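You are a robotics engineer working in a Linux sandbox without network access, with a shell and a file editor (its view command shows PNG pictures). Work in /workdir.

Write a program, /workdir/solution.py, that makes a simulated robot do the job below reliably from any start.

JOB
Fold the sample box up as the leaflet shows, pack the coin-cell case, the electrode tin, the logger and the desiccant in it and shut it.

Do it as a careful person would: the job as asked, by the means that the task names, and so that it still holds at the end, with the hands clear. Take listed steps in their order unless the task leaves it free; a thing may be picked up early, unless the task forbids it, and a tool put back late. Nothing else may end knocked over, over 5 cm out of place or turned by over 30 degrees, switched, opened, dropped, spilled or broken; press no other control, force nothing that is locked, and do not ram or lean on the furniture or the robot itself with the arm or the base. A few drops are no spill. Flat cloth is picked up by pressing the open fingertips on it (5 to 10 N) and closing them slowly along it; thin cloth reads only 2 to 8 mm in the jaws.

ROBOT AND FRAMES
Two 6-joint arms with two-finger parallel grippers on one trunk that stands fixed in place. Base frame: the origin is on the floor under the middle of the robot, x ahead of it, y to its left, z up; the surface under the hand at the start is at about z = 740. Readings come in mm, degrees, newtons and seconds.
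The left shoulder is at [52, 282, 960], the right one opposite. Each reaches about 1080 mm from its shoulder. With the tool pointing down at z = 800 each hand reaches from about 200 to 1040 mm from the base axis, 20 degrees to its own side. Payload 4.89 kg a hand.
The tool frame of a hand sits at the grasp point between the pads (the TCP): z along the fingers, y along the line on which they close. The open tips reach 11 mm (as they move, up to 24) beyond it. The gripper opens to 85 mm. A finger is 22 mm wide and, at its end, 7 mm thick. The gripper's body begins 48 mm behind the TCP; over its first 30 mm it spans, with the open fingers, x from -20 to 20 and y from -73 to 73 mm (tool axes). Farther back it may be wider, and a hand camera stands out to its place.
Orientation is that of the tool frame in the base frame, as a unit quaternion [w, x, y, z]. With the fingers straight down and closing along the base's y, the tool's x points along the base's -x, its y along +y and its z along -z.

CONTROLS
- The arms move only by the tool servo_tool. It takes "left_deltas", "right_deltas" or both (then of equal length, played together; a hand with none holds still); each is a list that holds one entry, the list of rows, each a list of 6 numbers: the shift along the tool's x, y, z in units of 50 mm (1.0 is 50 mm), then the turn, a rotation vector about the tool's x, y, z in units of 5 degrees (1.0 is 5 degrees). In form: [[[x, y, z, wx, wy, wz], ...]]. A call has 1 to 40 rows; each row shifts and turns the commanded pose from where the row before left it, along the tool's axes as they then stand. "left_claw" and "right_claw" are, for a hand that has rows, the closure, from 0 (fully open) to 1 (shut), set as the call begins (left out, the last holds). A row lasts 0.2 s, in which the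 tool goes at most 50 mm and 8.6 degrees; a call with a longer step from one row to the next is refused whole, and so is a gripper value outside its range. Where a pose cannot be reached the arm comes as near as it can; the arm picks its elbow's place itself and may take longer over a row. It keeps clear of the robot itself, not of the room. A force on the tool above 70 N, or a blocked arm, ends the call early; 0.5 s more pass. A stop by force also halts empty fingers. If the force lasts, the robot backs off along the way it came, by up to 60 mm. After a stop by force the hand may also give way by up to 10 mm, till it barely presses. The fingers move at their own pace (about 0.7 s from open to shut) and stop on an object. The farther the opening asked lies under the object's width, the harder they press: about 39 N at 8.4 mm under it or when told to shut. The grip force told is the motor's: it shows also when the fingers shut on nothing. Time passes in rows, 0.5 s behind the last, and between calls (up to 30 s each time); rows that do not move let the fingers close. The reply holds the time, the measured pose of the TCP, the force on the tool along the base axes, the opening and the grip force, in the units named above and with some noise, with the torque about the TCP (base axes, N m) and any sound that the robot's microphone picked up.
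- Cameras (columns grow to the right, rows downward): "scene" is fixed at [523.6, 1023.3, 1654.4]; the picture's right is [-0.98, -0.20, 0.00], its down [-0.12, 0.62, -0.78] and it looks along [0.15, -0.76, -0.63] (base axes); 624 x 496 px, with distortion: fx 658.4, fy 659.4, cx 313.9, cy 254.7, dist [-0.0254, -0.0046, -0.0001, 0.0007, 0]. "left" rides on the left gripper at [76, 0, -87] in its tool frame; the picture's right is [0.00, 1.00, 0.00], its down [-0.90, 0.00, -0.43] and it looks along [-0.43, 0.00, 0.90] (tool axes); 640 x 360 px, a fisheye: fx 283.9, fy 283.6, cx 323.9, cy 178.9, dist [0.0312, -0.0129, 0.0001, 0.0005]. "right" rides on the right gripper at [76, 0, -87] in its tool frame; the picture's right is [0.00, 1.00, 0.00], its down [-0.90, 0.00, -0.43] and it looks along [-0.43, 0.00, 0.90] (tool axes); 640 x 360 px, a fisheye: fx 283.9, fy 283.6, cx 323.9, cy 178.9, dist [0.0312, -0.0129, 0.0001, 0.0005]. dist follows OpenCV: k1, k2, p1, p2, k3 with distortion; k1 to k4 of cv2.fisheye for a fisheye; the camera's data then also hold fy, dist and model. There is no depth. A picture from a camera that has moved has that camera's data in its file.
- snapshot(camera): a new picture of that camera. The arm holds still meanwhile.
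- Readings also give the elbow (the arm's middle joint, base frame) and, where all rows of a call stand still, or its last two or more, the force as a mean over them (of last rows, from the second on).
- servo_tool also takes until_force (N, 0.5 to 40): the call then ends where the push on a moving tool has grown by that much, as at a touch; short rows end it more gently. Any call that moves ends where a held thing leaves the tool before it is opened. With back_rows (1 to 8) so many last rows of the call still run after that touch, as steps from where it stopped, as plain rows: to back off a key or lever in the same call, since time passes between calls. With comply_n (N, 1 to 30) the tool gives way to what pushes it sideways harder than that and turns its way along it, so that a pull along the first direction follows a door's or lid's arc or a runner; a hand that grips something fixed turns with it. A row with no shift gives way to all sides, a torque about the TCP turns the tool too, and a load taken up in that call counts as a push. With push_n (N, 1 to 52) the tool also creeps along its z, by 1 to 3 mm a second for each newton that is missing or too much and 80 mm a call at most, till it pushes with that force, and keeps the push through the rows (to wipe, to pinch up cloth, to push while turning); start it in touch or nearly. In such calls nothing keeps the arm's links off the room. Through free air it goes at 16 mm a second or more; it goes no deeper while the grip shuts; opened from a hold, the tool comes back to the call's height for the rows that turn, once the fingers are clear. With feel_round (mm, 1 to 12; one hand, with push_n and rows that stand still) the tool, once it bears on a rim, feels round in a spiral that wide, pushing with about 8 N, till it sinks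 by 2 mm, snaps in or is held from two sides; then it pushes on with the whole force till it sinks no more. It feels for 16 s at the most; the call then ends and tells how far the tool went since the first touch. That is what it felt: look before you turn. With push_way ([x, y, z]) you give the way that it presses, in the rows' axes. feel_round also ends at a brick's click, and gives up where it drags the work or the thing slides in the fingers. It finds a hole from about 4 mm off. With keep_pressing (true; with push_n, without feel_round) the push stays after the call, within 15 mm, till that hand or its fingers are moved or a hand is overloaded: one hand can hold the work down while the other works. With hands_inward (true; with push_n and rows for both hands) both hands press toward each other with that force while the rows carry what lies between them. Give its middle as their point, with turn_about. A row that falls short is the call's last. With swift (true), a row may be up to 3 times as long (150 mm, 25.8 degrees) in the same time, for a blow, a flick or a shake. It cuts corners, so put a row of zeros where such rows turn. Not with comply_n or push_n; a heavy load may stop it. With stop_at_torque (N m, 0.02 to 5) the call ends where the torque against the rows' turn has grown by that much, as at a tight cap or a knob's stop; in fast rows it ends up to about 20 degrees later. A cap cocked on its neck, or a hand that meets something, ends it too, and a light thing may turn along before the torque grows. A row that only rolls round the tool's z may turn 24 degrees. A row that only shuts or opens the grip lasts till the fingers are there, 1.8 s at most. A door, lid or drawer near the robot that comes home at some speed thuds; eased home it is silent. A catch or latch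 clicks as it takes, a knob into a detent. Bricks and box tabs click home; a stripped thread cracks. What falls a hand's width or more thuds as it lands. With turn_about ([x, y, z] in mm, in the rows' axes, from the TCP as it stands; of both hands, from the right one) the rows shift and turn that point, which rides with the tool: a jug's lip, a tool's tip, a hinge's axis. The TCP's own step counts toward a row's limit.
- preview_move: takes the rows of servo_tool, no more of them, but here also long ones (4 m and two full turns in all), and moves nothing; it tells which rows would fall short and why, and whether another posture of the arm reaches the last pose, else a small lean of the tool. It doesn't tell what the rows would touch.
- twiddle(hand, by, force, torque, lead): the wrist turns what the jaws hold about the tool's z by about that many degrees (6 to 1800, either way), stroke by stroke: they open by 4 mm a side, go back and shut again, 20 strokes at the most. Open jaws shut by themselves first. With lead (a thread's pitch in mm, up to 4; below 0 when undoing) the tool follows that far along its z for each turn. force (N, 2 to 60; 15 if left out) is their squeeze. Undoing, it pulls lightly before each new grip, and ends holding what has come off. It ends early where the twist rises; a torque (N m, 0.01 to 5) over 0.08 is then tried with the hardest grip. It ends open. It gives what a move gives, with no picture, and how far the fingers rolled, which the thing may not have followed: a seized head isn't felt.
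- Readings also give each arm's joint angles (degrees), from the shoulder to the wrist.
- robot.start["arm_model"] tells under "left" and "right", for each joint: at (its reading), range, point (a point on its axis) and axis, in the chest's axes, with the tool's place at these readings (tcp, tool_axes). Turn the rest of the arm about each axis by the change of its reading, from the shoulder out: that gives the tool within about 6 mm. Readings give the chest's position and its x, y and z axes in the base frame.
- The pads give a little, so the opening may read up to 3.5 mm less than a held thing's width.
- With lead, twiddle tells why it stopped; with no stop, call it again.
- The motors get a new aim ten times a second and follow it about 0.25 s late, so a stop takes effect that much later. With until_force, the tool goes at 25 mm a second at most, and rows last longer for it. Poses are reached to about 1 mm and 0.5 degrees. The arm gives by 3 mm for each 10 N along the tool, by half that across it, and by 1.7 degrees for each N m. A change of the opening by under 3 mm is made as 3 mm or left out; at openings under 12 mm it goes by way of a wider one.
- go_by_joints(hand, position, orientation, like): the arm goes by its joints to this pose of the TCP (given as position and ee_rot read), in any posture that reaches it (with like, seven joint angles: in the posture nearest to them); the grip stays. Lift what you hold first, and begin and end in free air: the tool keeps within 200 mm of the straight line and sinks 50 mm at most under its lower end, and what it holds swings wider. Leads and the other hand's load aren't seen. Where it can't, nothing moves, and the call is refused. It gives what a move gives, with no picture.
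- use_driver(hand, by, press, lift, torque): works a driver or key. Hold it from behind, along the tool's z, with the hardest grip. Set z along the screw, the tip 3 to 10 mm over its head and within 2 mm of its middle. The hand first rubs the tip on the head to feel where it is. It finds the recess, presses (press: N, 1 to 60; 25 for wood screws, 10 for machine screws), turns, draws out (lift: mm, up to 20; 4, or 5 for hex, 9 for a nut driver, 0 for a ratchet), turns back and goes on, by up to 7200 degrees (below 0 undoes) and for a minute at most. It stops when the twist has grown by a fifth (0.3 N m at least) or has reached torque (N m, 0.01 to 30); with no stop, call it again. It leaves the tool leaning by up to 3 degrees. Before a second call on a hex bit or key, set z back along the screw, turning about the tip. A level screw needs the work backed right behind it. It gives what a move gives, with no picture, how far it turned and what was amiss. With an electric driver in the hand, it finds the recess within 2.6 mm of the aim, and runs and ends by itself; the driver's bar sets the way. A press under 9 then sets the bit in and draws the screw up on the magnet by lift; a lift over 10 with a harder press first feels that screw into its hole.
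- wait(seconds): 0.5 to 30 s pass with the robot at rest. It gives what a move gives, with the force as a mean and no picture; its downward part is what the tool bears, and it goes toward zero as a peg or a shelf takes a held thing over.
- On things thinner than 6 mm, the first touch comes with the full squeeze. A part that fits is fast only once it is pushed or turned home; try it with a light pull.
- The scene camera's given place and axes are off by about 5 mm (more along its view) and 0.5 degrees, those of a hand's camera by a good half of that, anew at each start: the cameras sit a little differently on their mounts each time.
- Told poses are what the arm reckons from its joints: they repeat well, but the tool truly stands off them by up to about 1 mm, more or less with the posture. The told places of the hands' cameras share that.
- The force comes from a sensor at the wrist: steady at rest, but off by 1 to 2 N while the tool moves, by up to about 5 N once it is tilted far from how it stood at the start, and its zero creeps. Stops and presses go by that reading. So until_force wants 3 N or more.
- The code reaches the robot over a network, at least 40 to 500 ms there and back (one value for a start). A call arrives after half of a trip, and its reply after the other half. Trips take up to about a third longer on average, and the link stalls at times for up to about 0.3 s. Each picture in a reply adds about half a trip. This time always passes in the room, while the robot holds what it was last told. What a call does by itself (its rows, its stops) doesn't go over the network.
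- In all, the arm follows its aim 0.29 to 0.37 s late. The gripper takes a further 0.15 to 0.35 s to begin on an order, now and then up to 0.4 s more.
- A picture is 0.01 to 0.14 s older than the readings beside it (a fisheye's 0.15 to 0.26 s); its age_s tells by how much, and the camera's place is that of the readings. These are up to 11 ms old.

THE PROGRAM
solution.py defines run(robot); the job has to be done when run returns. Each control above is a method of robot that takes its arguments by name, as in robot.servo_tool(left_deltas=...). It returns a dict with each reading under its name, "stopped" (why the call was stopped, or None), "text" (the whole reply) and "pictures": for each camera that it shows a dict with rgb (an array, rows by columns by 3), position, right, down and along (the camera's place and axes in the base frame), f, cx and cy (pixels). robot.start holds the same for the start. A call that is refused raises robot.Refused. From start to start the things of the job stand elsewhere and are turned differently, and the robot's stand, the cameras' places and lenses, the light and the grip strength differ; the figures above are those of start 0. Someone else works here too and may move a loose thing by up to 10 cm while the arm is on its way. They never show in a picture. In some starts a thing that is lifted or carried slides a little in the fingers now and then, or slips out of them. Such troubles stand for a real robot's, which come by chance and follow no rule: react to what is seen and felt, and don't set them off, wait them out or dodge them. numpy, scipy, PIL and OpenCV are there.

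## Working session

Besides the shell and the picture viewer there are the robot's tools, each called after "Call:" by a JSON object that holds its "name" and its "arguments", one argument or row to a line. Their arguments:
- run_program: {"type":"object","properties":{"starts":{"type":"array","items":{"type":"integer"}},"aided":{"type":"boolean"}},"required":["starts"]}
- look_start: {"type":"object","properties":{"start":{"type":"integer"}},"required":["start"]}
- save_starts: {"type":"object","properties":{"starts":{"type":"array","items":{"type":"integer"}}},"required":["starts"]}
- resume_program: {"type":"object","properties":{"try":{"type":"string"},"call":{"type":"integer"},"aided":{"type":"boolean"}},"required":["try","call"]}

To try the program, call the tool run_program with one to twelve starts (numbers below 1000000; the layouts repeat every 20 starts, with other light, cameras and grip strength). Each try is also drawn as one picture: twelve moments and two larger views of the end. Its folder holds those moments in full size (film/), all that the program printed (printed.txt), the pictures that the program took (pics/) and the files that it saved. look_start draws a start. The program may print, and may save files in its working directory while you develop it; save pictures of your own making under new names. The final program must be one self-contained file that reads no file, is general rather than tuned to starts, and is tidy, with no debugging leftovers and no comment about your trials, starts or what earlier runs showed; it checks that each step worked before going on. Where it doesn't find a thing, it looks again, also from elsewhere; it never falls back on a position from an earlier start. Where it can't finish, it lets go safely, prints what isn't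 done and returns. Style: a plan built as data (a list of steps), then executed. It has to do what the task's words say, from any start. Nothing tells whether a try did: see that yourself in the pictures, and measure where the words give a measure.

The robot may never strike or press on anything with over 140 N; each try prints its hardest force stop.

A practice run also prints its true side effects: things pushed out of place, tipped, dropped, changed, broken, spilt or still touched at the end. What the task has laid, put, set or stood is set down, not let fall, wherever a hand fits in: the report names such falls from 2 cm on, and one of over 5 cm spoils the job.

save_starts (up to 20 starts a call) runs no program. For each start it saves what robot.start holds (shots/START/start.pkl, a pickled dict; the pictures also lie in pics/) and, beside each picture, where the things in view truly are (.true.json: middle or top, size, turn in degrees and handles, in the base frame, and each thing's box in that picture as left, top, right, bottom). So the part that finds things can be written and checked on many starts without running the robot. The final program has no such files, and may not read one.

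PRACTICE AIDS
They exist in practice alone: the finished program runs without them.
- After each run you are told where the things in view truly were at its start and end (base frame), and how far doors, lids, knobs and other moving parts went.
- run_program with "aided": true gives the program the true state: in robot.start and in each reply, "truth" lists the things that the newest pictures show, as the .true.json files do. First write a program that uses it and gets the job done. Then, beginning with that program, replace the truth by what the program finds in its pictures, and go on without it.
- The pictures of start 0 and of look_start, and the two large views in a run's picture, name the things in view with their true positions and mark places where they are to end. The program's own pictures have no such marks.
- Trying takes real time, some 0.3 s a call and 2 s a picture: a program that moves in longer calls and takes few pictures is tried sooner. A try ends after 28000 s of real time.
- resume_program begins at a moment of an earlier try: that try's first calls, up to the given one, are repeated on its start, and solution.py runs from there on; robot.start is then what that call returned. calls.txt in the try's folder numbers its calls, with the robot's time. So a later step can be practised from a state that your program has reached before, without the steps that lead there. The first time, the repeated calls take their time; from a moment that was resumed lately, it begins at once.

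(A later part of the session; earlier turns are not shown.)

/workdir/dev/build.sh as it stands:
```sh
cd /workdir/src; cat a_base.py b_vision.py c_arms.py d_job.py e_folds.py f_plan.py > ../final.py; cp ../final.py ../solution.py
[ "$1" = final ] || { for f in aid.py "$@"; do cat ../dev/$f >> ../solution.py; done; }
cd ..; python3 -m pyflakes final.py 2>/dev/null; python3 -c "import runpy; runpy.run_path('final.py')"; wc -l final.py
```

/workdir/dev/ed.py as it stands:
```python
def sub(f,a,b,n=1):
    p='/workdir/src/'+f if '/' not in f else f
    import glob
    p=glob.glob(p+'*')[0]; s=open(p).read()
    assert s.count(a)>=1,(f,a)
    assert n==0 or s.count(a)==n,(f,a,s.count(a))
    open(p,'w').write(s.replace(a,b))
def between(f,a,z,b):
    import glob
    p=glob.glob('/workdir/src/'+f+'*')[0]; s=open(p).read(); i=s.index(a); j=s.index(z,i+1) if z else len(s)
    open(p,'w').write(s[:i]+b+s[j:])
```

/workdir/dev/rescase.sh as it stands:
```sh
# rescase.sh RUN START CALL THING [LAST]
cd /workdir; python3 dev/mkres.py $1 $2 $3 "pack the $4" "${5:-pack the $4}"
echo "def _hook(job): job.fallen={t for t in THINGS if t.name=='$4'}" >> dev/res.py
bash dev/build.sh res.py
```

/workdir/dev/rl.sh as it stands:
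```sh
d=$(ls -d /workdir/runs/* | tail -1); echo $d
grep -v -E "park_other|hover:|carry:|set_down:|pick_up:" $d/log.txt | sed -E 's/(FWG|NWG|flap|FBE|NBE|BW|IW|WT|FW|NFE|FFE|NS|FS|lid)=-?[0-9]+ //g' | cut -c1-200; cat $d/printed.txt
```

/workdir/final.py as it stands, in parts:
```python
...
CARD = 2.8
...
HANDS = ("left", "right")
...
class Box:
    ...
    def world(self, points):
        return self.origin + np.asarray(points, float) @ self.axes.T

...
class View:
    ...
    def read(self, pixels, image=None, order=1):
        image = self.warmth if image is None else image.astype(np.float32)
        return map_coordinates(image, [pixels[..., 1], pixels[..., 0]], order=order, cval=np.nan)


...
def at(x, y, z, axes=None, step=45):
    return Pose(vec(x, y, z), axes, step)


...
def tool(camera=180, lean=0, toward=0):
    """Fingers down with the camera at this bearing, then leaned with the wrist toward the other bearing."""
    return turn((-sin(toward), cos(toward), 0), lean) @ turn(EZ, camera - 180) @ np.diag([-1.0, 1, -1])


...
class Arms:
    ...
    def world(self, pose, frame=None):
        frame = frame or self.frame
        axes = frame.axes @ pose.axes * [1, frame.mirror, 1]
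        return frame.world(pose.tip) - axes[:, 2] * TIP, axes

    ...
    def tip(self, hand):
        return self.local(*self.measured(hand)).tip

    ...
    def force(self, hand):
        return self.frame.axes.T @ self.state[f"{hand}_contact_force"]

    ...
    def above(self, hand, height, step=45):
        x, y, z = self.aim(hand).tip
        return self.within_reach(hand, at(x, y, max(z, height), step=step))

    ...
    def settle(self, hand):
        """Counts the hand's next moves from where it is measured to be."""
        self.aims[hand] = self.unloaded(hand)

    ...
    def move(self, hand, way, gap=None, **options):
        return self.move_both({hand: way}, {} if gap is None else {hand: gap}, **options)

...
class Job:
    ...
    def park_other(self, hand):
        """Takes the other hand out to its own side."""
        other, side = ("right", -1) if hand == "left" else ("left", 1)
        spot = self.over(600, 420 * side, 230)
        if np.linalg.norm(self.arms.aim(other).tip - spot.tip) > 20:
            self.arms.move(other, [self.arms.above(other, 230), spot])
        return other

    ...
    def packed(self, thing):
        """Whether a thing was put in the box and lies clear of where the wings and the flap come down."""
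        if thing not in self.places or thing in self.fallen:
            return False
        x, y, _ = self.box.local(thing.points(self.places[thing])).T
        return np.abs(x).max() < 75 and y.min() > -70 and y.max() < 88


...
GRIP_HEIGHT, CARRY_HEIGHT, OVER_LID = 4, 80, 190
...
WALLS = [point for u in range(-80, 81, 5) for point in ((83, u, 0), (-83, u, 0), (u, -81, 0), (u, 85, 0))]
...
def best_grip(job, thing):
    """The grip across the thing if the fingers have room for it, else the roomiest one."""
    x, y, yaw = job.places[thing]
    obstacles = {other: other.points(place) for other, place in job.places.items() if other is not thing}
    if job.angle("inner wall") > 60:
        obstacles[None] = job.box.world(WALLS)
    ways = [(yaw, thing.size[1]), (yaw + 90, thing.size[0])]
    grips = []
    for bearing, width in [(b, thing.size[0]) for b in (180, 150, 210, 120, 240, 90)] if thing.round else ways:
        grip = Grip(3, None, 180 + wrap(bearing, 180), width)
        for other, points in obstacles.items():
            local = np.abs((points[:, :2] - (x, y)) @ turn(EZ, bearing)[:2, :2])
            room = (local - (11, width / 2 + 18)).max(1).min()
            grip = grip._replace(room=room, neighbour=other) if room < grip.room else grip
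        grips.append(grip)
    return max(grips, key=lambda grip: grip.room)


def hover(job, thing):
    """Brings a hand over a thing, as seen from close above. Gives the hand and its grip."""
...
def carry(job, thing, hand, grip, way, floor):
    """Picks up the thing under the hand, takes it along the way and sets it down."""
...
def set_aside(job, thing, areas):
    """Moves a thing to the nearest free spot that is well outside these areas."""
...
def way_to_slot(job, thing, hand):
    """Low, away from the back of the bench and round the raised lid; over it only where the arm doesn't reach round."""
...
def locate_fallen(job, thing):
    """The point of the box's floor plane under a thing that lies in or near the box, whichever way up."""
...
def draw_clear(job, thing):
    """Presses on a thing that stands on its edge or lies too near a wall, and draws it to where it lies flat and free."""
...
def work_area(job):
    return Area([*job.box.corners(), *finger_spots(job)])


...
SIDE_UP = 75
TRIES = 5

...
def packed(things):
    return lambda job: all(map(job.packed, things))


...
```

Call:
{"name": "resume_program", "arguments": {
  "try": "041_start81",
  "call": 226
}}

```text
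start 81: the program ran to its end; ended at 535 s after 78 calls; force stops 0; side effects: none; picture: runs/046_start81/film.png
truly, at the start (base frame, mm): sample box middle [483.0, -145.0, 741.0], turned -10.0 degrees; coin-cell case middle [618.0, -405.0, 748.0], turned 136.0 degrees; sample box inside top [483.0, -144.0, 743.0], turned -10.0 degrees; electrode tin middle [465.0, -477.0, 749.0], turned -110.0 degrees; logger middle [663.0, 262.0, 748.0], turned 87.0 degrees; desiccant middle [617.0, 384.0, 748.0], turned 125.0 degrees; sample box right lid wing middle [620.0, 62.0, 741.0], turned to 0.0 degrees (shut 90.0, open 0.0); sample box lid flap middle [540.0, 179.0, 741.0], turned to 0.0 degrees (shut 90.0, open 0.0); sample box right front ear middle [571.0, -278.0, 741.0], turned to -0.0 degrees (shut 90.0, open 0.0); sample box lid middle [522.0, 76.0, 741.0], turned to 0.0 degrees (shut 90.0, open 0.0); sample box inner wall middle [454.0, -315.0, 741.0], turned to -0.0 degrees (shut 90.0, open 0.0); sample box wall top middle [458.0, -287.0, 741.0], turned to -0.0 degrees (shut 90.0, open 0.0); sample box front wall middle [463.0, -259.0, 741.0], turned to -0.0 degrees (shut 90.0, open 0.0); sample box right back ear middle [611.0, -52.0, 741.0], turned to 0.0 degrees (shut 90.0, open 0.0); sample box left lid wing middle [424.0, 96.0, 741.0], turned to 0.0 degrees (shut 90.0, open 0.0); sample box back wall middle [503.0, -32.0, 741.0], turned to -0.0 degrees (shut 90.0, open 0.0)
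truly, at the end (base frame, mm): sample box middle [492.0, -120.0, 741.0], turned -5.0 degrees; coin-cell case middle [466.0, -87.0, 751.0], turned 175.0 degrees; sample box inside top [492.0, -118.0, 743.0], turned -5.0 degrees; electrode tin middle [465.0, -477.0, 749.0], turned -110.0 degrees; logger middle [663.0, 262.0, 748.0], turned 87.0 degrees; desiccant middle [617.0, 384.0, 748.0], turned 125.0 degrees; sample box lid flap middle [516.0, 160.0, 875.0], turned to 48.6 degrees (shut 90.0, open 0.0); sample box left lid wing middle [431.0, 84.0, 830.0], turned to 94.8 degrees (shut 90.0, open 0.0); sample box lid middle [509.0, 84.0, 811.0], turned to -0.5 degrees (shut 90.0, open 0.0); sample box right lid wing middle [586.0, 70.0, 830.0], turned to 96.1 degrees (shut 90.0, open 0.0); sample box wall top middle [484.0, -206.0, 792.0], turned to 92.0 degrees (shut 90.0, open 0.0); sample box front wall middle [484.0, -209.0, 767.0], turned to 89.4 degrees (shut 90.0, open 0.0); sample box inner wall middle [484.0, -202.0, 767.0], turned to 87.2 degrees (shut 90.0, open 0.0); sample box left side middle [408.0, -113.0, 767.0], turned to 89.9 degrees (shut 90.0, open 0.0); sample box right side middle [575.0, -127.0, 767.0], turned to 89.9 degrees (shut 90.0, open 0.0); sample box back wall middle [501.0, -9.0, 755.0], turned to 31.4 degrees (shut 90.0, open 0.0)
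truly, parts that move: sample box right lid wing turns from 90 (shut) to 0 (open) degrees: 0 at the start, 0 to 165.4 on the way, 96.1 at the end; sample box lid flap turns from 90 (shut) to 0 (open) degrees: 0 at the start, 0 to 106.5 on the way, 48.6 at the end; sample box right front ear turns from 90 (shut) to 0 (open) degrees: -0 at the start, -68.3 to 154.1 on the way, 89.6 at the end; sample box lid turns from 90 (shut) to 0 (open) degrees: 0 at the start, -0.5 to 5.2 on the way, -0.5 at the end; sample box inner wall turns from 90 (shut) to 0 (open) degrees: -0 at the start, -0 to 107.5 on the way, 87.2 at the end; sample box wall top turns from 90 (shut) to 0 (open) degrees: -0 at the start, -0 to 98.2 on the way, 92 at the end; sample box front wall turns from 90 (shut) to 0 (open) degrees: -0 at the start, -0 to 90.5 on the way, 89.4 at the end; sample box right back ear turns from 90 (shut) to 0 (open) degrees: 0 at the start, -68.3 to 156 on the way, 89.1 at the end
left []
```

```bash
cd /workdir; bash dev/rl.sh | cut -c1-120; bash dev/rescase.sh 41 94 319 "desiccant" "shut the lid"
```

```text
/workdir/runs/046_start81
  look 231 t438 [ 491.9 -119.6   -5.1] q0.86  | true 
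     things off  no-coi
STEP pack the coin-cell case 231
   m277 draw_clear:931 |r [  51.3 -112.5   84.8] e[-0.   0.3 -0.2] F[-1.1  0.1  0.1] g0 
   ! 278 stopped in row 11 (right hand): the force on the tool changed by as much as was asked; the commanded pose now 
   m278 draw_clear:934 |r [  51.4 -112.4   50.7] e[0. 0. 0.] F[-0.7  0.4  1.7] g0 
   m279 draw_clear:936 |r [  52.2 -127.2   51.9] e[0.3 0.6 3.2] F[-0.9  1.2  6.8] g0 
   m280 draw_clear:936 |r [  52.4 -142.5   51.7] e[-0.1  0.3 -0.1] F[-0.6  0.9  0.2] g0 
   ! 281 stopped in row 10 (right hand): the force on the tool changed by as much as was asked; the commanded pose now 
   m281 draw_clear:934 |r [  52.7 -142.6   16.7] e[0. 0. 0.] F[-0.1  0.6  0.8] g0 
   m282 draw_clear:936 |r [  53.  -156.7   16.6] e[-0.1  1.1  2.2] F[-1.1  2.9  7.2] g0 
   m283 draw_clear:937 |r [  52.7 -157.8  109.6] e[-0.4 -0.  -0.4] F[-0.8  0.2  0.1] g20 
  look 288 t507 [ 491.9 -119.7   -5.1] q0.86  | true 
STEP pack the coin-cell case 288
   ! 297 stopped in row 6 (right hand): the force on the tool changed by as much as was asked; the commanded pose now l
  look 304 t535 [ 491.8 -119.9   -5.1] q0.91  | true 
END 535.0
left []
1401 final.py
```

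Call:
{"name": "resume_program", "arguments": {
  "try": "041_start94",
  "call": 319
}}

```text
start 94: the program ran to its end; ended at 770 s after 52 calls; force stops 0; side effects: sb logger was dropped, not set down; sb dryer was dropped, not set down; sb case was dropped, not set down; coin-cell case was let fall 6 cm into its place; logger was let fall 7 cm into its place; desiccant was let fall 7 cm into its place; picture: runs/047_start94/film.png
truly, at the start (base frame, mm): sample box middle [645.0, 81.0, 741.0], turned 8.0 degrees; coin-cell case middle [613.0, -293.0, 748.0], turned 7.0 degrees; sample box inside top [645.0, 83.0, 743.0], turned 8.0 degrees; electrode tin middle [810.0, -171.0, 749.0], turned 140.0 degrees; logger middle [632.0, 491.0, 748.0], turned -97.0 degrees; desiccant middle [771.0, 404.0, 748.0], turned 176.0 degrees; sample box lid flap middle [599.0, 407.0, 741.0], turned to 0.0 degrees (shut 90.0, open 0.0); sample box right lid wing middle [711.0, 321.0, 741.0], turned to 0.0 degrees (shut 90.0, open 0.0); sample box lid middle [613.0, 303.0, 741.0], turned to 0.0 degrees (shut 90.0, open 0.0); sample box left front ear middle [553.0, -48.0, 741.0], turned to -0.0 degrees (shut 90.0, open 0.0); sample box inner wall middle [669.0, -89.0, 741.0], turned to -0.0 degrees (shut 90.0, open 0.0); sample box wall top middle [665.0, -61.0, 741.0], turned to -0.0 degrees (shut 90.0, open 0.0); sample box left lid wing middle [515.0, 293.0, 741.0], turned to 0.0 degrees (shut 90.0, open 0.0); sample box front wall middle [661.0, -32.0, 741.0], turned to -0.0 degrees (shut 90.0, open 0.0); sample box back wall middle [629.0, 195.0, 741.0], turned to -0.0 degrees (shut 90.0, open 0.0); sample box right back ear middle [737.0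, 210.0, 741.0], turned to 0.0 degrees (shut 90.0, open 0.0)
truly, at the end (base frame, mm): sample box middle [633.0, -32.0, 741.0], turned -1.0 degrees; sample box back wall middle [635.0, 58.0, 767.0], turned to 87.5 degrees (shut 90.0, open 0.0); sample box left back ear middle [579.0, 55.0, 767.0], turned to 89.4 degrees (shut 90.0, open 0.0); sample box wall top middle [631.0, -118.0, 793.0], turned to 88.4 degrees (shut 90.0, open 0.0); sample box lid flap middle [631.0, -110.0, 774.0], turned to 87.8 degrees (shut 90.0, open 0.0); sample box front wall middle [631.0, -122.0, 767.0], turned to 89.4 degrees (shut 90.0, open 0.0); sample box inner wall middle [631.0, -115.0, 768.0], turned to 90.8 degrees (shut 90.0, open 0.0); sample box left front ear middle [576.0, -117.0, 767.0], turned to 89.6 degrees (shut 90.0, open 0.0); sample box lid middle [633.0, -25.0, 794.0], turned to 91.7 degrees (shut 90.0, open 0.0); sample box left lid wing middle [554.0, -27.0, 774.0], turned to 90.2 degrees (shut 90.0, open 0.0); sample box left side middle [549.0, -31.0, 767.0], turned to 89.6 degrees (shut 90.0, open 0.0); sample box right side middle [717.0, -34.0, 767.0], turned to 89.9 degrees (shut 90.0, open 0.0); leaflet middle [999.0, 51.0, 873.0], turned -95.0 degrees
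truly, parts that move: sample box lid flap turns from 90 (shut) to 0 (open) degrees: 0 at the start, 0 to 106.6 on the way, 87.8 at the end; sample box right lid wing turns from 90 (shut) to 0 (open) degrees: 0 at the start, 0 to 164.6 on the way, 94.9 at the end; sample box lid turns from 90 (shut) to 0 (open) degrees: 0 at the start, -0.5 to 91.8 on the way, 91.7 at the end; sample box left front ear turns from 90 (shut) to 0 (open) degrees: -0 at the start, -56.7 to 155.5 on the way, 89.6 at the end; sample box inner wall turns from 90 (shut) to 0 (open) degrees: -0 at the start, -0 to 108.5 on the way, 90.8 at the end; sample box wall top turns from 90 (shut) to 0 (open) degrees: -0 at the start, -0 to 98.1 on the way, 88.4 at the end; sample box left lid wing turns from 90 (shut) to 0 (open) degrees: 0 at the start, 0 to 156.3 on the way, 90.2 at the end; sample box front wall turns from 90 (shut) to 0 (open) degrees: -0 at the start, -0 to 90.5 on the way, 89.4 at the end
left []
```

```bash
cd /workdir; bash dev/rl.sh | grep -v shut_lid | cut -c1-120
```

```text
/workdir/runs/047_start94
  look 324 t677 [632.8 -22.3  -1.1] q0.96  | true 
STEP pack the desiccant 324
   m333 draw_clear:931 |r [ 46.5 -47.4  85.2] e[-0.3  0.8  0.2] F[-0.5 -0.8 -0.2] g0 
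   ! 334 stopped in row 19 (right hand): the force on the tool changed by as much as was asked; the commanded pose now 
   m334 draw_clear:934 |r [ 46.5 -48.9  20.1] e[0. 0. 0.] F[ 0.  -0.4  1.1] g0 
   m335 draw_clear:936 |r [ 45.9 -44.7  20.3] e[ 1.3 -1.   2.4] F[ 0.3 -2.6  4. ] g0 
   m336 draw_clear:936 |r [ 42.8 -39.3  20.2] e[ 0.4 -0.2  1. ] F[ 0.4 -1.8  2.4] g0 
   ! 337 stopped in row 2 (right hand): the force on the tool changed by as much as was asked; the commanded pose now l
   m337 draw_clear:934 |r [ 42.7 -39.2  20.2] e[0. 0. 0.] F[-0.1 -0.9  0.6] g0 
   m338 draw_clear:936 |r [ 41.1 -34.8  20.2] e[ 0.9 -0.2  2.4] F[ 0.8 -2.2  3.6] g0 
   ! 339 stopped in row 2 (right hand): the force on the tool changed by as much as was asked; the commanded pose now l
   m339 draw_clear:934 |r [ 40.9 -34.5  20.2] e[0. 0. 0.] F[-0.6 -0.8  0.8] g0 
   m340 draw_clear:936 |r [ 38.2 -30.6  20.3] e[ 0.2 -0.6  2.4] F[ 0.6 -2.7  6.2] g0 
   m341 draw_clear:937 |r [ 37.  -29.8 110. ] e[-1.   0.2  0. ] F[ 0.  -0.5 -0.3] g20 
  look 346 t716 [632.8 -22.4  -1.1] q0.97  | true 
STEP shut the lid 346
   confirm 348 q0.95
   m370 see_over_lid:696 |l [ -0.8 261.1 108.8] e[-0.8  1.1 -1.2] F[-0.1  0.8  1.3] g85 
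  look 371 t769 [632.1 -30.8  -1.2] q0.91 BW=87/-99 lid=91/-99 flap=68/-99 | true 
END 769.1
left []
```

```bash
cd /workdir/dev; cat > x3.py <<'EOF'
import sys,glob,cv2,numpy as np
d=sorted(glob.glob('/workdir/runs/%03d_*'%int(sys.argv[1])))[0]
fs=sorted(glob.glob(d+'/pics/*.png')); fs=[f for f in fs if 'scene' not in f]
idx=list(map(int,sys.argv[2:]))
print(len(fs))
ims=[cv2.imread(fs[i])[:,90:550] for i in idx]
ims+=[ims[0]*0]*(-len(ims)%3)
cv2.imwrite('/workdir/pics/a.png',np.vstack([np.hstack(ims[i:i+3]) for i in range(0,len(ims),3)]))
EOF
python3 x3.py 45 -17 -15 -11 -9 -7 -1; grep -n "hover:" ../runs/045_start90/log.txt | cut -c1-100 | tail -12
```

```text
44
5:   m299 hover:818 |r [77.4 30.8 99.2] e[-0.6 -0.2 -0.8] F[-1.   0.8 -0.1] g85 
7:   m310 hover:818 |r [78.5 30.6 99. ] e[ 0.1 -0.3 -1. ] F[-0.1  0.6 -0.7] g85 
9:   m321 hover:818 |r [77.1 30.7 98.9] e[-0.9 -0.1 -1.1] F[ 0.2  0.2 -0.2] g85 
11:   m332 hover:818 |r [77.6 30.2 99. ] e[-0.5 -0.3 -1. ] F[-0.1  0.7  0.1] g85 
37:   m368 hover:818 |r [-38.1  18.9 100.1] e[-0.1 -0.8  0.1] F[ 0.2  0.1 -0.4] g85 
48:   m384 hover:818 |r [ 43.4  47.6 100.5] e[0.7 0.3 0.5] F[-0.1  0.2 -0.6] g85 
56:   m394 hover:818 |r [ 43.4  47.3 100. ] e[-0. -0.  0.] F[-0.   0.4 -0.8] g85 
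64:   m404 hover:818 |r [42.6 47.6 99.5] e[-0.4  0.2 -0.5] F[-0.5  0.4 -0.4] g85 
```

View /workdir/pics/a.png

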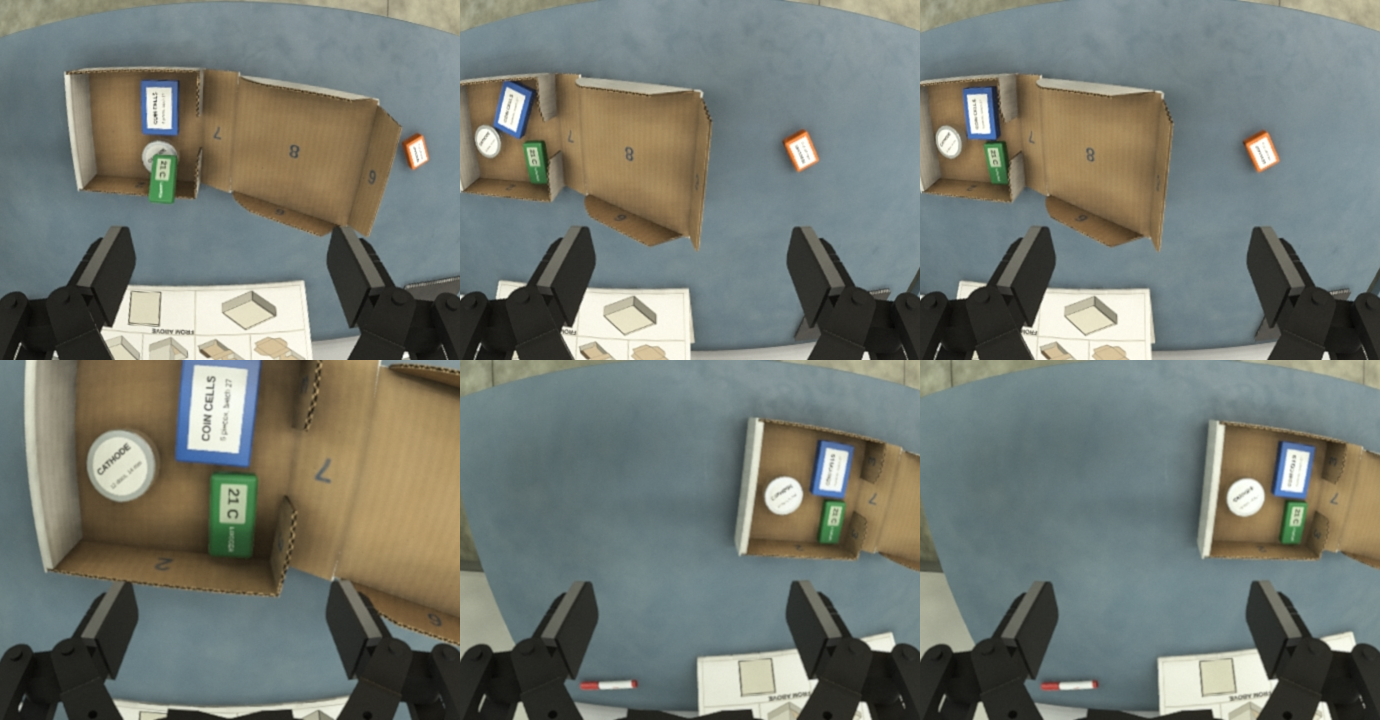

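```bash
cd /workdir; python3 - <<'EOF'
exec(open('/workdir/dev/ed.py').read())
sub('d_','''            room = (local - (11, width / 2 + 18)).max(1).min()''','''            room = (local - (11, width / 2 + (18 if other else 26))).max(1).min()''')
sub('f_','TRIES = 5','TRIES = 6')
EOF
bash dev/rescase.sh 41 90 284 "logger" "shut the lid"
```

```text
1401 final.py
```

Call:
{"name": "resume_program", "arguments": {
  "try": "041_start90",
  "call": 284
}}

```text
start 90: the program ran to its end; ended at 938 s after 279 calls; force stops 0; side effects: sb tin was dropped, not set down; coin-cell case was let fall 5 cm into its place; electrode tin was let fall 6 cm into its place; logger was let fall 3 cm into its place; picture: runs/048_start90/film.png
truly, at the start (base frame, mm): sample box middle [585.0, 16.0, 741.0], turned 45.0 degrees; coin-cell case middle [730.0, -367.0, 748.0], turned -123.0 degrees; sample box inside top [584.0, 17.0, 743.0], turned 45.0 degrees; electrode tin middle [463.0, -385.0, 749.0], turned 99.0 degrees; logger middle [859.0, 340.0, 748.0], turned -36.0 degrees; desiccant middle [615.0, 362.0, 748.0], turned -148.0 degrees; sample box right back ear middle [582.0, 174.0, 741.0], turned to 0.0 degrees (shut 90.0, open 0.0); sample box right lid wing middle [495.0, 247.0, 741.0], turned to 0.0 degrees (shut 90.0, open 0.0); sample box lid middle [427.0, 175.0, 741.0], turned to -0.0 degrees (shut 90.0, open 0.0); sample box back wall middle [504.0, 97.0, 741.0], turned to -0.0 degrees (shut 90.0, open 0.0); sample box right side middle [663.0, 93.0, 741.0], turned to -0.0 degrees (shut 90.0, open 0.0); sample box lid flap middle [353.0, 249.0, 741.0], turned to -0.0 degrees (shut 90.0, open 0.0); sample box left front ear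 middle [588.0, -143.0, 741.0], turned to -0.0 degrees (shut 90.0, open 0.0); sample box left lid wing middle [354.0, 107.0, 741.0], turned to 0.0 degrees (shut 90.0, open 0.0); sample box left back ear middle [427.0, 19.0, 741.0], turned to 0.0 degrees (shut 90.0, open 0.0); sample box right front ear middle [744.0, 11.0, 741.0], turned to -0.0 degrees (shut 90.0, open 0.0)
truly, at the end (base frame, mm): sample box middle [559.0, -80.0, 741.0], turned -6.0 degrees; coin-cell case middle [519.0, -47.0, 751.0], turned 170.0 degrees; sample box inside top [559.0, -79.0, 743.0], turned -6.0 degrees; electrode tin middle [567.0, -118.0, 752.0], turned 122.0 degrees; logger middle [609.0, -68.0, 751.0], turned -10.0 degrees; desiccant middle [615.0, 362.0, 748.0], turned -148.0 degrees; sample box lid flap middle [591.0, 211.0, 854.0], turned to 50.8 degrees (shut 90.0, open 0.0); sample box left lid wing middle [504.0, 133.0, 818.0], turned to 92.7 degrees (shut 90.0, open 0.0); sample box lid middle [582.0, 130.0, 799.0], turned to -1.5 degrees (shut 90.0, open 0.0); sample box wall top middle [549.0, -166.0, 793.0], turned to 89.6 degrees (shut 90.0, open 0.0); sample box right lid wing middle [658.0, 116.0, 818.0], turned to 96.4 degrees (shut 90.0, open 0.0); sample box front wall middle [549.0, -169.0, 767.0], turned to 89.4 degrees (shut 90.0, open 0.0); sample box inner wall middle [550.0, -162.0, 767.0], turned to 89.6 degrees (shut 90.0, open 0.0); sample box left side middle [475.0, -71.0, 767.0], turned to 89.8 degrees (shut 90.0, open 0.0); sample box right side middle [642.0, -90.0, 767.0], turned to 90.1 degrees (shut 90.0, open 0.0); sample box left back ear middle [513.0, 11.0, 767.0], turned to 90.0 degrees (shut 90.0, open 0.0)
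truly, parts that move: sample box right back ear turns from 90 (shut) to 0 (open) degrees: 0 at the start, 0 to 88 on the way, 87.8 at the end; sample box right lid wing turns from 90 (shut) to 0 (open) degrees: 0 at the start, 0 to 96.5 on the way, 96.4 at the end; sample box lid turns from 90 (shut) to 0 (open) degrees: -0 at the start, -1.5 to -0 on the way, -1.5 at the end; sample box back wall turns from 90 (shut) to 0 (open) degrees: -0 at the start, -0 to 30.6 on the way, 26 at the end; sample box right side turns from 90 (shut) to 0 (open) degrees: -0 at the start, -0 to 90.2 on the way, 90.1 at the end; sample box lid flap turns from 90 (shut) to 0 (open) degrees: -0 at the start, -0 to 50.8 on the way, 50.8 at the end; sample box left front ear turns from 90 (shut) to 0 (open) degrees: -0 at the start, -0 to 89.6 on the way, 89.6 at the end; sample box left lid wing turns from 90 (shut) to 0 (open) degrees: 0 at the start, 0 to 92.8 on the way, 92.7 at the end
left ['pack the logger', 'pack the desiccant', 'shut the lid']
```

```bash
cd /workdir; bash dev/rl.sh | grep -v -E "shut_lid|stopped in row|draw_clear:93[46]" | cut -c1-120; bash dev/rescase.sh 41 86 264 "coin-cell case"
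```

```text
/workdir/runs/048_start90
  look 289 t538 [584.8 -63.   -4. ] q0.95  | true 
     things off  no-log
STEP pack the logger 289
   m347 draw_clear:931 |r [61.9 40.4 84. ] e[-0.3 -1.5 -1. ] F[-0.1 -0.2 -0.2] g0 
   m361 draw_clear:937 |r [-30.6 -30.1 110. ] e[-0.6 -0.1  0. ] F[-0.4  0.3 -1.1] g20 
  look 366 t639 [584.1 -63.9  -4. ] q0.88  | true 
STEP pack the logger 366
   m400 draw_clear:931 |r [-41.3  20.6  83.9] e[-1.2 -0.5 -1.1] F[ 0.6  0.  -0.6] g0 
   m412 draw_clear:937 |r [-29.7  30.3 109.7] e[ 0.8  0.3 -0.3] F[-0.3  1.1 -0.3] g20 
  look 417 t712 [586.7 -61.4  -3.7] q0.66  | true 
STEP pack the logger 417
  look 440 t750 [586.7 -61.2  -3.8] q0.68  | true 
STEP pack the logger 440
   m449 draw_clear:931 |r [45.5 47.7 84.9] e[-0.1  0.8 -0.1] F[ 0.5 -0.2 -0.2] g0 
   m456 draw_clear:937 |r [-30.3 -29.1 109.4] e[-0.3  0.9 -0.6] F[-0.6  0.3 -1.2] g20 
  look 461 t788 [552.  -82.7  -6.4] q0.65  | true 
STEP pack the logger 461
   m495 draw_clear:931 |r [-44.4  25.5  83.3] e[-0.5  1.5 -1.7] F[ 0.1  0.3 -0.3] g0 
   m507 draw_clear:937 |r [-30.1  29.8 110.5] e[ 0.4 -0.2  0.5] F[ 0.3  1.1 -1.9] g20 
  look 512 t863 [555.5 -80.8  -6. ] q0.67  | true 
STEP pack the logger 512
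   m546 draw_clear:931 |r [-42.3  27.6  83.8] e[ 0.4  0.1 -1.2] F[0.2 0.2 0.1] g0 
   m558 draw_clear:937 |r [-31.3  30.2 110. ] e[-0.8  0.2  0. ] F[ 0.2  1.3 -0.2] g20 
  look 563 t938 [558.7 -80.2  -5.7] q0.66  | true 
END 937.6
left ['pack the logger', 'pack the desiccant', 'shut the lid']
1401 final.py
```

Call:
{"name": "resume_program", "arguments": {
  "try": "041_start86",
  "call": 264
}}

```text
start 86: the program ran to its end; ended at 555 s after 26 calls; force stops 0; side effects: none; picture: runs/049_start86/film.png
truly, at the start (base frame, mm): sample box middle [786.0, -39.0, 741.0], turned 179.0 degrees; coin-cell case middle [819.0, -487.0, 748.0], turned 124.0 degrees; sample box inside top [786.0, -41.0, 743.0], turned 179.0 degrees; electrode tin middle [672.0, -436.0, 749.0], turned 119.0 degrees; logger middle [763.0, 380.0, 748.0], turned -83.0 degrees; desiccant middle [800.0, 241.0, 748.0], turned -123.0 degrees; sample box right lid wing middle [682.0, -265.0, 741.0], turned to 0.0 degrees (shut 90.0, open 0.0); sample box right front ear middle [678.0, 78.0, 741.0], turned to -0.0 degrees (shut 90.0, open 0.0); sample box inner wall middle [789.0, 133.0, 741.0], turned to 0.0 degrees (shut 90.0, open 0.0); sample box right back ear middle [674.0, -151.0, 741.0], turned to 0.0 degrees (shut 90.0, open 0.0); sample box wall top middle [788.0, 104.0, 741.0], turned to -0.0 degrees (shut 90.0, open 0.0); sample box front wall middle [788.0, 76.0, 741.0], turned to -0.0 degrees (shut 90.0, open 0.0); sample box lid middle [782.0, -263.0, 741.0], turned to 0.0 degrees (shut 90.0, open 0.0); sample box lid flap middle [780.0, -368.0, 741.0], turned to 0.0 degrees (shut 90.0, open 0.0); sample box back wall middle [784.0, -154.0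, 741.0], turned to -0.0 degrees (shut 90.0, open 0.0); sample box right side middle [676.0, -37.0, 741.0], turned to 0.0 degrees (shut 90.0, open 0.0)
truly, at the end (base frame, mm): sample box middle [720.0, 8.0, 741.0], turned -175.0 degrees; coin-cell case middle [697.0, -23.0, 751.0], turned -175.0 degrees; sample box inside top [720.0, 7.0, 743.0], turned -175.0 degrees; electrode tin middle [633.0, -477.0, 749.0], turned 119.0 degrees; logger middle [763.0, 380.0, 748.0], turned -83.0 degrees; desiccant middle [800.0, 241.0, 748.0], turned -123.0 degrees; sample box lid flap middle [744.0, -273.0, 873.0], turned to 46.9 degrees (shut 90.0, open 0.0); sample box right lid wing middle [658.0, -196.0, 829.0], turned to 91.2 degrees (shut 90.0, open 0.0); sample box lid middle [737.0, -196.0, 810.0], turned to -0.5 degrees (shut 90.0, open 0.0); sample box left lid wing middle [814.0, -183.0, 829.0], turned to 95.3 degrees (shut 90.0, open 0.0); sample box wall top middle [712.0, 94.0, 793.0], turned to 87.9 degrees (shut 90.0, open 0.0); sample box front wall middle [712.0, 98.0, 767.0], turned to 89.4 degrees (shut 90.0, open 0.0); sample box inner wall middle [713.0, 90.0, 768.0], turned to 91.3 degrees (shut 90.0, open 0.0); sample box right front ear middle [658.0, 89.0, 767.0], turned to 89.6 degrees (shut 90.0, open 0.0); sample box right side middle [636.0, 1.0, 767.0], turned to 89.1 degrees (shut 90.0, open 0.0); sample box left side middle [804.0, 16.0, 767.0], turned to 89.8 degrees (shut 90.0, open 0.0)
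truly, parts that move: sample box right lid wing turns from 90 (shut) to 0 (open) degrees: 0 at the start, 0 to 157.9 on the way, 91.2 at the end; sample box right front ear turns from 90 (shut) to 0 (open) degrees: -0 at the start, -45.6 to 151.8 on the way, 89.6 at the end; sample box inner wall turns from 90 (shut) to 0 (open) degrees: 0 at the start, 0 to 109.4 on the way, 91.3 at the end; sample box right back ear turns from 90 (shut) to 0 (open) degrees: 0 at the start, -45.5 to 156.1 on the way, 88 at the end; sample box wall top turns from 90 (shut) to 0 (open) degrees: -0 at the start, -0 to 98.3 on the way, 87.9 at the end; sample box front wall turns from 90 (shut) to 0 (open) degrees: -0 at the start, -0 to 90.5 on the way, 89.4 at the end; sample box lid turns from 90 (shut) to 0 (open) degrees: 0 at the start, -0.5 to 6 on the way, -0.5 at the end; sample box lid flap turns from 90 (shut) to 0 (open) degrees: 0 at the start, 0 to 105.9 on the way, 46.9 at the end
left []
```

```bash
cd /workdir; bash dev/rl.sh | grep -v -E "shut_lid|stopped in row|draw_clear:93[46]" | cut -c1-120
```

```text
/workdir/runs/049_start86
  look 269 t518 [720.1   9.  184.8] q0.91  | true 
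STEP pack the coin-cell case 269
   m278 draw_clear:931 |r [31.7 47.3 85.2] e[-0.7 -0.7  0.2] F[1.5 0.5 1.1] g0 
   m285 draw_clear:937 |r [-30.   30.  110.4] e[ 0.5 -0.   0.4] F[ 0.4  0.8 -0.5] g20 
  look 290 t555 [719.9   8.9 184.8] q0.93  | true 
END 555.0
left []
```

```bash
cd /workdir; python3 - <<'EOF'
exec(open('/workdir/dev/ed.py').read())
between('d_','def draw_clear(job, thing):','# ---------------------------------------------------------------- making room','''def draw_clear(job, thing):
    """Presses on a thing that stands on its edge or lies too near a wall, and draws it away till it lies flat and free."""
    arms, middle = job.arms, locate_fallen(job, thing)
    wall = min(WALLS, key=lambda point: np.linalg.norm(middle - point))
    room = np.linalg.norm(middle - wall)
    way = [(wall + (middle - wall) * (max(room, 14) + drawn) / room)[:2] for drawn in (0, 9, 18, 27)]
    hand = HANDS[int(job.box.world(middle)[1] < 0)]
    job.park_other(hand)
    job.fallen.add(thing)
    arms.move(hand, [arms.above(hand, OVER_LID), at(*way[0], OVER_LID, tool())] + [at(*way[0], 85)] * 2, gap=0)
    arms.settle(hand)
    for here, there in zip(way, way[1:]):
        if arms.force(hand)[2] < 4 and not arms.move(hand, [at(*here, 13, step=4)], touch=4):
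            break
        arms.move(hand, [at(*there, arms.tip(hand)[2] + (arms.force(hand)[2] - 7) / arms.STIFFNESS, step=4)])
    arms.move(hand, [arms.above(hand, 110, step=20)], gap=20)


def pack(job, things):
    """Packs the first of these things that isn't in the box. One that has fallen in is set right if the fingers fit."""
    thing = next(thing for thing in things if not job.packed(thing))
    try:
        hand, grip = hover(job, thing)
    except Unseen:
        draw_clear(job, thing)
        return
    if grip.room < 0 and grip.neighbour and not job.packed(grip.neighbour):
        set_aside(job, grip.neighbour, [(job.box, work_area(job))])
        hand, grip = hover(job, thing)
    job.fallen.discard(thing)
    if grip.room > -3:
        axes = tool() if grip.width == thing.size[1] else tool(90 if hand == job.back else -90)
        carry(job, thing, hand, grip, [at(*point, axes) for point in way_to_slot(job, thing, hand)], CARD)
    elif not (grip.neighbour and job.packed(thing)):
        draw_clear(job, thing)


''')
EOF
cat >> dev/rl.sh <<'EOF'
EOF
sed -i 's/^grep -v -E "park_other/grep -v -E "shut_lid:|stopped in row.*as much as|park_other/' dev/rl.sh
bash dev/rescase.sh 41 90 284 "logger" "shut the lid"
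```

```text
1398 final.py
```

Call:
{"name": "resume_program", "arguments": {
  "try": "041_start90",
  "call": 284
}}

```text
start 90: the program ran to its end; ended at 1070 s after 405 calls; force stops 0; side effects: coin-cell case was let fall 5 cm into its place; logger was let fall 3 cm into its place; picture: runs/050_start90/film.png
truly, at the start (base frame, mm): sample box middle [585.0, 16.0, 741.0], turned 45.0 degrees; coin-cell case middle [730.0, -367.0, 748.0], turned -123.0 degrees; sample box inside top [584.0, 17.0, 743.0], turned 45.0 degrees; electrode tin middle [463.0, -385.0, 749.0], turned 99.0 degrees; logger middle [859.0, 340.0, 748.0], turned -36.0 degrees; desiccant middle [615.0, 362.0, 748.0], turned -148.0 degrees; sample box right back ear middle [582.0, 174.0, 741.0], turned to 0.0 degrees (shut 90.0, open 0.0); sample box right lid wing middle [495.0, 247.0, 741.0], turned to 0.0 degrees (shut 90.0, open 0.0); sample box lid middle [427.0, 175.0, 741.0], turned to -0.0 degrees (shut 90.0, open 0.0); sample box back wall middle [504.0, 97.0, 741.0], turned to -0.0 degrees (shut 90.0, open 0.0); sample box right side middle [663.0, 93.0, 741.0], turned to -0.0 degrees (shut 90.0, open 0.0); sample box lid flap middle [353.0, 249.0, 741.0], turned to -0.0 degrees (shut 90.0, open 0.0); sample box left front ear middle [588.0, -143.0, 741.0], turned to -0.0 degrees (shut 90.0, open 0.0); sample box left lid wing middle [354.0, 107.0, 741.0], turned to 0.0 degrees (shut 90.0, open 0.0); sample box left back ear middle [427.0, 19.0, 741.0], turned to 0.0 degrees (shut 90.0, open 0.0); sample box right front ear middle [744.0, 11.0, 741.0], turned to -0.0 degrees (shut 90.0, open 0.0)
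truly, at the end (base frame, mm): sample box middle [585.0, -73.0, 741.0], turned -4.0 degrees; sample box back wall middle [590.0, 17.0, 767.0], turned to 87.5 degrees (shut 90.0, open 0.0); sample box left back ear middle [535.0, 16.0, 767.0], turned to 89.5 degrees (shut 90.0, open 0.0); sample box wall top middle [579.0, -159.0, 793.0], turned to 89.3 degrees (shut 90.0, open 0.0); sample box lid flap middle [580.0, -150.0, 774.0], turned to 87.8 degrees (shut 90.0, open 0.0); sample box front wall middle [579.0, -162.0, 767.0], turned to 89.4 degrees (shut 90.0, open 0.0); sample box inner wall middle [579.0, -155.0, 767.0], turned to 89.9 degrees (shut 90.0, open 0.0); sample box lid middle [585.0, -66.0, 794.0], turned to 91.8 degrees (shut 90.0, open 0.0); sample box left lid wing middle [506.0, -64.0, 774.0], turned to 92.5 degrees (shut 90.0, open 0.0); sample box left side middle [501.0, -67.0, 767.0], turned to 89.8 degrees (shut 90.0, open 0.0); sample box right side middle [669.0, -78.0, 767.0], turned to 89.3 degrees (shut 90.0, open 0.0); leaflet middle [994.0, 1.0, 873.0], turned -86.0 degrees
truly, parts that move: sample box right back ear turns from 90 (shut) to 0 (open) degrees: 0 at the start, 0 to 90 on the way, 89.4 at the end; sample box right lid wing turns from 90 (shut) to 0 (open) degrees: 0 at the start, 0 to 96.5 on the way, 95.7 at the end; sample box lid turns from 90 (shut) to 0 (open) degrees: -0 at the start, -0.6 to 91.8 on the way, 91.8 at the end; sample box back wall turns from 90 (shut) to 0 (open) degrees: -0 at the start, -0 to 90.5 on the way, 87.5 at the end; sample box right side turns from 90 (shut) to 0 (open) degrees: -0 at the start, -0 to 90.2 on the way, 89.3 at the end; sample box lid flap turns from 90 (shut) to 0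 (open) degrees: -0 at the start, -0 to 104.4 on the way, 87.8 at the end; sample box left front ear turns from 90 (shut) to 0 (open) degrees: -0 at the start, -0 to 89.6 on the way, 89.6 at the end; sample box left lid wing turns from 90 (shut) to 0 (open) degrees: 0 at the start, 0 to 92.8 on the way, 92.5 at the end
left []
```

```bash
cd /workdir; bash dev/rl.sh | sed -E 's/ e\[[^]]*\]//' | cut -c1-100; bash dev/rescase.sh 41 97 270 "coin-cell case"
```

```text
/workdir/runs/050_start90
  look 289 t538 [584.8 -63.   -4. ] q0.95  | true 
     things off  no-log
STEP pack the logger 289
   m347 draw_clear:926 |r [61.6 40.5 84.1] F[0.1 0.3 0. ] g0 
   m348 draw_clear:929 |r [61.8 41.6 64.9] F[-1.   0.7 -0.2] g0 
   m349 draw_clear:931 |r [53.9 42.7 62.4] F[ 0.4  0.5 -0.6] g0 
   m350 draw_clear:929 |r [53.8 42.5 59.4] F[-0.9  0.9  1.4] g0 
   m351 draw_clear:931 |r [43.6 43.6 57.2] F[-0.2  0.8 -0.4] g0 
   m352 draw_clear:929 |r [43.8 43.8 52.4] F[-0.4  0.5  0.1] g0 
   m353 draw_clear:931 |r [35.1 44.4 50. ] F[-0.   0.2 -0.5] g0 
   m354 draw_clear:932 |r [ 35.   44.5 109.8] F[-0.1  0.5 -0.8] g20 
  look 359 t630 [585.1 -63.3  -3.9] q0.92  | true 
     things off  no-log
STEP pack the logger 359
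   m417 draw_clear:926 |r [61.5 42.1 84.3] F[ 0.1  0.3 -0.7] g0 
   m418 draw_clear:929 |r [61.5 42.  64.7] F[-0.9  0.1  0.5] g0 
   m419 draw_clear:931 |r [52.5 42.9 62.8] F[-0.1  0.8 -0.3] g0 
   m420 draw_clear:929 |r [52.6 42.9 58.6] F[-0.3  0.6  0.9] g0 
   m421 draw_clear:931 |r [43.5 43.4 56. ] F[-0.1  0.4 -0.2] g0 
   m422 draw_clear:929 |r [43.5 43.1 52.5] F[-0.5  0.6  0.1] g0 
   m423 draw_clear:931 |r [35.  44.5 50.3] F[-0.2  0.2 -0.9] g0 
   m424 draw_clear:932 |r [ 34.7  44.7 110.1] F[ 0.3  0.7 -1.4] g20 
  look 429 t716 [585.5 -63.2  -3.9] q0.93  | true 
     things off  no-log
STEP pack the logger 429
   m487 draw_clear:926 |r [60.9 42.3 84.6] F[-0.   0.7 -0.9] g0 
   m488 draw_clear:929 |r [61.5 42.5 64.7] F[-0.4  0.9 -0.4] g0 
   m489 draw_clear:931 |r [52.2 43.2 62. ] F[ 0.   0.8 -0.3] g0 
   m490 draw_clear:929 |r [52.2 43.4 58.9] F[-0.8  0.6  0.5] g0 
   m491 draw_clear:931 |r [43.1 43.8 55.8] F[ 0.7  0.4 -1.3] g0 
   m492 draw_clear:929 |r [43.4 43.8 52.4] F[-0.6  1.3  0.3] g0 
   m493 draw_clear:931 |r [34.  45.  49.9] F[0.4 0.6 0.2] g0 
   m494 draw_clear:932 |r [ 33.9  45.1 109.9] F[-0.2  0.3 -1.7] g20 
  look 499 t803 [585.4 -63.   -4. ] q0.93  | true 
     things off  no-log
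STEP pack the logger 499
   m557 draw_clear:926 |r [60.3 42.4 84.6] F[-0.3  0.3 -0.1] g0 
   m558 draw_clear:929 |r [60.3 42.1 63.7] F[-0.3  0.1  0.8] g0 
   m559 draw_clear:931 |r [52.6 42.5 61.8] F[ 0.4  0.  -1.2] g0 
   m560 draw_clear:929 |r [52.5 42.5 58.6] F[-0.1  0.7  0. ] g0 
   m561 draw_clear:931 |r [43.4 43.5 55.8] F[0.8 0.9 0. ] g0 
   m562 draw_clear:929 |r [43.2 43.5 52.4] F[-0.4  0.9  0. ] g0 
   m563 draw_clear:931 |r [34.2 44.6 49.8] F[ 0.8  0.9 -1.1] g0 
   m564 draw_clear:932 |r [ 34.9  44.9 109.5] F[-0.4  0.7 -0.8] g20 
  look 569 t894 [585.7 -62.7  -4. ] q0.94  | true 
     things off  no-log
STEP pack the logger 569
   m627 draw_clear:926 |r [60.8 42.7 84.3] F[ 0.1  0.  -0.1] g0 
   m628 draw_clear:929 |r [60.8 42.6 64.5] F[0.2 0.8 0.2] g0 
   m629 draw_clear:931 |r [51.4 42.2 61.7] F[ 0.4  0.7 -0.7] g0 
   m630 draw_clear:929 |r [51.8 42.5 37. ] F[0.2 0.4 0.3] g0 
   m631 draw_clear:931 |r [43.2 42.8 36.8] F[1.8 0.8 3.4] g0 
   m632 draw_clear:929 |r [42.5 43.1 36.7] F[-0.   0.4  1.3] g0 
   m633 draw_clear:931 |r [35.4 43.  36.7] F[1.6 0.1 3.6] g0 
   m634 draw_clear:932 |r [ 33.8  43.3 110.3] F[ 0.8  0.5 -1.3] g20 
  look 639 t984 [585.5 -62.9  -3.9] q0.95  | true 
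STEP pack the logger 639
  look 647 t994 [585.6 -62.7  -3.9] q0.96  | true 
STEP pack the desiccant 647
  look 663 t1024 [585.8 -63.   -3.9] q0.95  | true 
STEP shut the lid 663
   confirm 665 q0.94
   ! 681 stopped in row 3 (right hand): the held thing left the tool; the commanded pose is now the 
   m688 see_over_lid:696 |l [  0.7 260.4 109.9] F[-0.8  0.   1.2] g85 
  look 689 t1070 [584.4 -72.8  -3.9] q0.90 BW=86/-99 lid=92/-99 flap=66/-99 | true 
END 1070.3
left []
1398 final.py
```

Call:
{"name": "resume_program", "arguments": {
  "try": "041_start97",
  "call": 270
}}

```text
start 97: the program ran to its end; ended at 715 s after 112 calls; force stops 0; side effects: sb case was dropped, not set down; coin-cell case was let fall 6 cm into its place; picture: runs/051_start97/film.png
truly, at the start (base frame, mm): sample box middle [553.0, 49.0, 741.0], turned 30.0 degrees; coin-cell case middle [494.0, -249.0, 748.0], turned 140.0 degrees; sample box inside top [552.0, 51.0, 743.0], turned 30.0 degrees; electrode tin middle [624.0, -412.0, 749.0], turned -26.0 degrees; logger middle [433.0, 512.0, 748.0], turned -150.0 degrees; desiccant middle [579.0, 372.0, 748.0], turned -59.0 degrees; sample box right lid wing middle [524.0, 296.0, 741.0], turned to 0.0 degrees (shut 90.0, open 0.0); sample box lid flap middle [387.0, 334.0, 741.0], turned to 0.0 degrees (shut 90.0, open 0.0); sample box lid middle [440.0, 243.0, 741.0], turned to -0.0 degrees (shut 90.0, open 0.0); sample box right back ear middle [590.0, 203.0, 741.0], turned to 0.0 degrees (shut 90.0, open 0.0); sample box inner wall middle [640.0, -99.0, 741.0], turned to -0.0 degrees (shut 90.0, open 0.0); sample box back wall middle [495.0, 149.0, 741.0], turned to -0.0 degrees (shut 90.0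, open 0.0); sample box wall top middle [625.0, -75.0, 741.0], turned to -0.0 degrees (shut 90.0, open 0.0); sample box left front ear middle [516.0, -105.0, 741.0], turned to -0.0 degrees (shut 90.0, open 0.0); sample box front wall middle [611.0, -50.0, 741.0], turned to -0.0 degrees (shut 90.0, open 0.0); sample box left lid wing middle [353.0, 196.0, 741.0], turned to 0.0 degrees (shut 90.0, open 0.0)
truly, at the end (base frame, mm): sample box middle [547.0, -41.0, 741.0], turned 0.0 degrees; coin-cell case middle [500.0, -181.0, 748.0], turned 174.0 degrees; sample box inside top [547.0, -39.0, 743.0], turned 0.0 degrees; electrode tin middle [624.0, -412.0, 749.0], turned -26.0 degrees; logger middle [433.0, 512.0, 748.0], turned -150.0 degrees; desiccant middle [597.0, 388.0, 748.0], turned -58.0 degrees; sample box lid flap middle [548.0, 243.0, 871.0], turned to 48.1 degrees (shut 90.0, open 0.0); sample box left lid wing middle [470.0, 159.0, 828.0], turned to 95.2 degrees (shut 90.0, open 0.0); sample box lid middle [548.0, 165.0, 809.0], turned to -0.7 degrees (shut 90.0, open 0.0); sample box right lid wing middle [625.0, 158.0, 828.0], turned to 96.6 degrees (shut 90.0, open 0.0); sample box wall top middle [547.0, -127.0, 793.0], turned to 89.5 degrees (shut 90.0, open 0.0); sample box front wall middle [547.0, -130.0, 767.0], turned to 89.4 degrees (shut 90.0, open 0.0); sample box left front ear middle [492.0, -127.0, 767.0], turned to 89.6 degrees (shut 90.0, open 0.0); sample box inner wall middle [547.0, -123.0, 767.0], turned to 89.7 degrees (shut 90.0, open 0.0); sample box left side middle [463.0, -41.0, 767.0], turned to 89.9 degrees (shut 90.0, open 0.0); sample box back wall middle [547.0, 70.0, 754.0], turned to 30.4 degrees (shut 90.0, open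 0.0)
truly, parts that move: sample box right lid wing turns from 90 (shut) to 0 (open) degrees: 0 at the start, 0 to 165.9 on the way, 96.6 at the end; sample box lid flap turns from 90 (shut) to 0 (open) degrees: 0 at the start, 0 to 107 on the way, 48.1 at the end; sample box lid turns from 90 (shut) to 0 (open) degrees: -0 at the start, -0.7 to 5.2 on the way, -0.7 at the end; sample box right back ear turns from 90 (shut) to 0 (open) degrees: 0 at the start, -68.6 to 156.4 on the way, 88 at the end; sample box inner wall turns from 90 (shut) to 0 (open) degrees: -0 at the start, -0 to 109.3 on the way, 89.7 at the end; sample box back wall turns from 90 (shut) to 0 (open) degrees: -0 at the start, -0.1 to 84 on the way, 30.4 at the end; sample box wall top turns from 90 (shut) to 0 (open) degrees: -0 at the start, -0 to 98.1 on the way, 89.5 at the end; sample box left front ear turns from 90 (shut) to 0 (open) degrees: -0 at the start, -68.1 to 153.7 on the way, 89.6 at the end
pack the coin-cell case: the fingers met something beside the coin-cell case
pack the coin-cell case: the fingers met something beside the coin-cell case
pack the coin-cell case: the fingers met something beside the coin-cell case
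pack the coin-cell case: the fingers met something beside the coin-cell case
pack the coin-cell case: the fingers met something beside the coin-cell case
left ['pack the coin-cell case']
```

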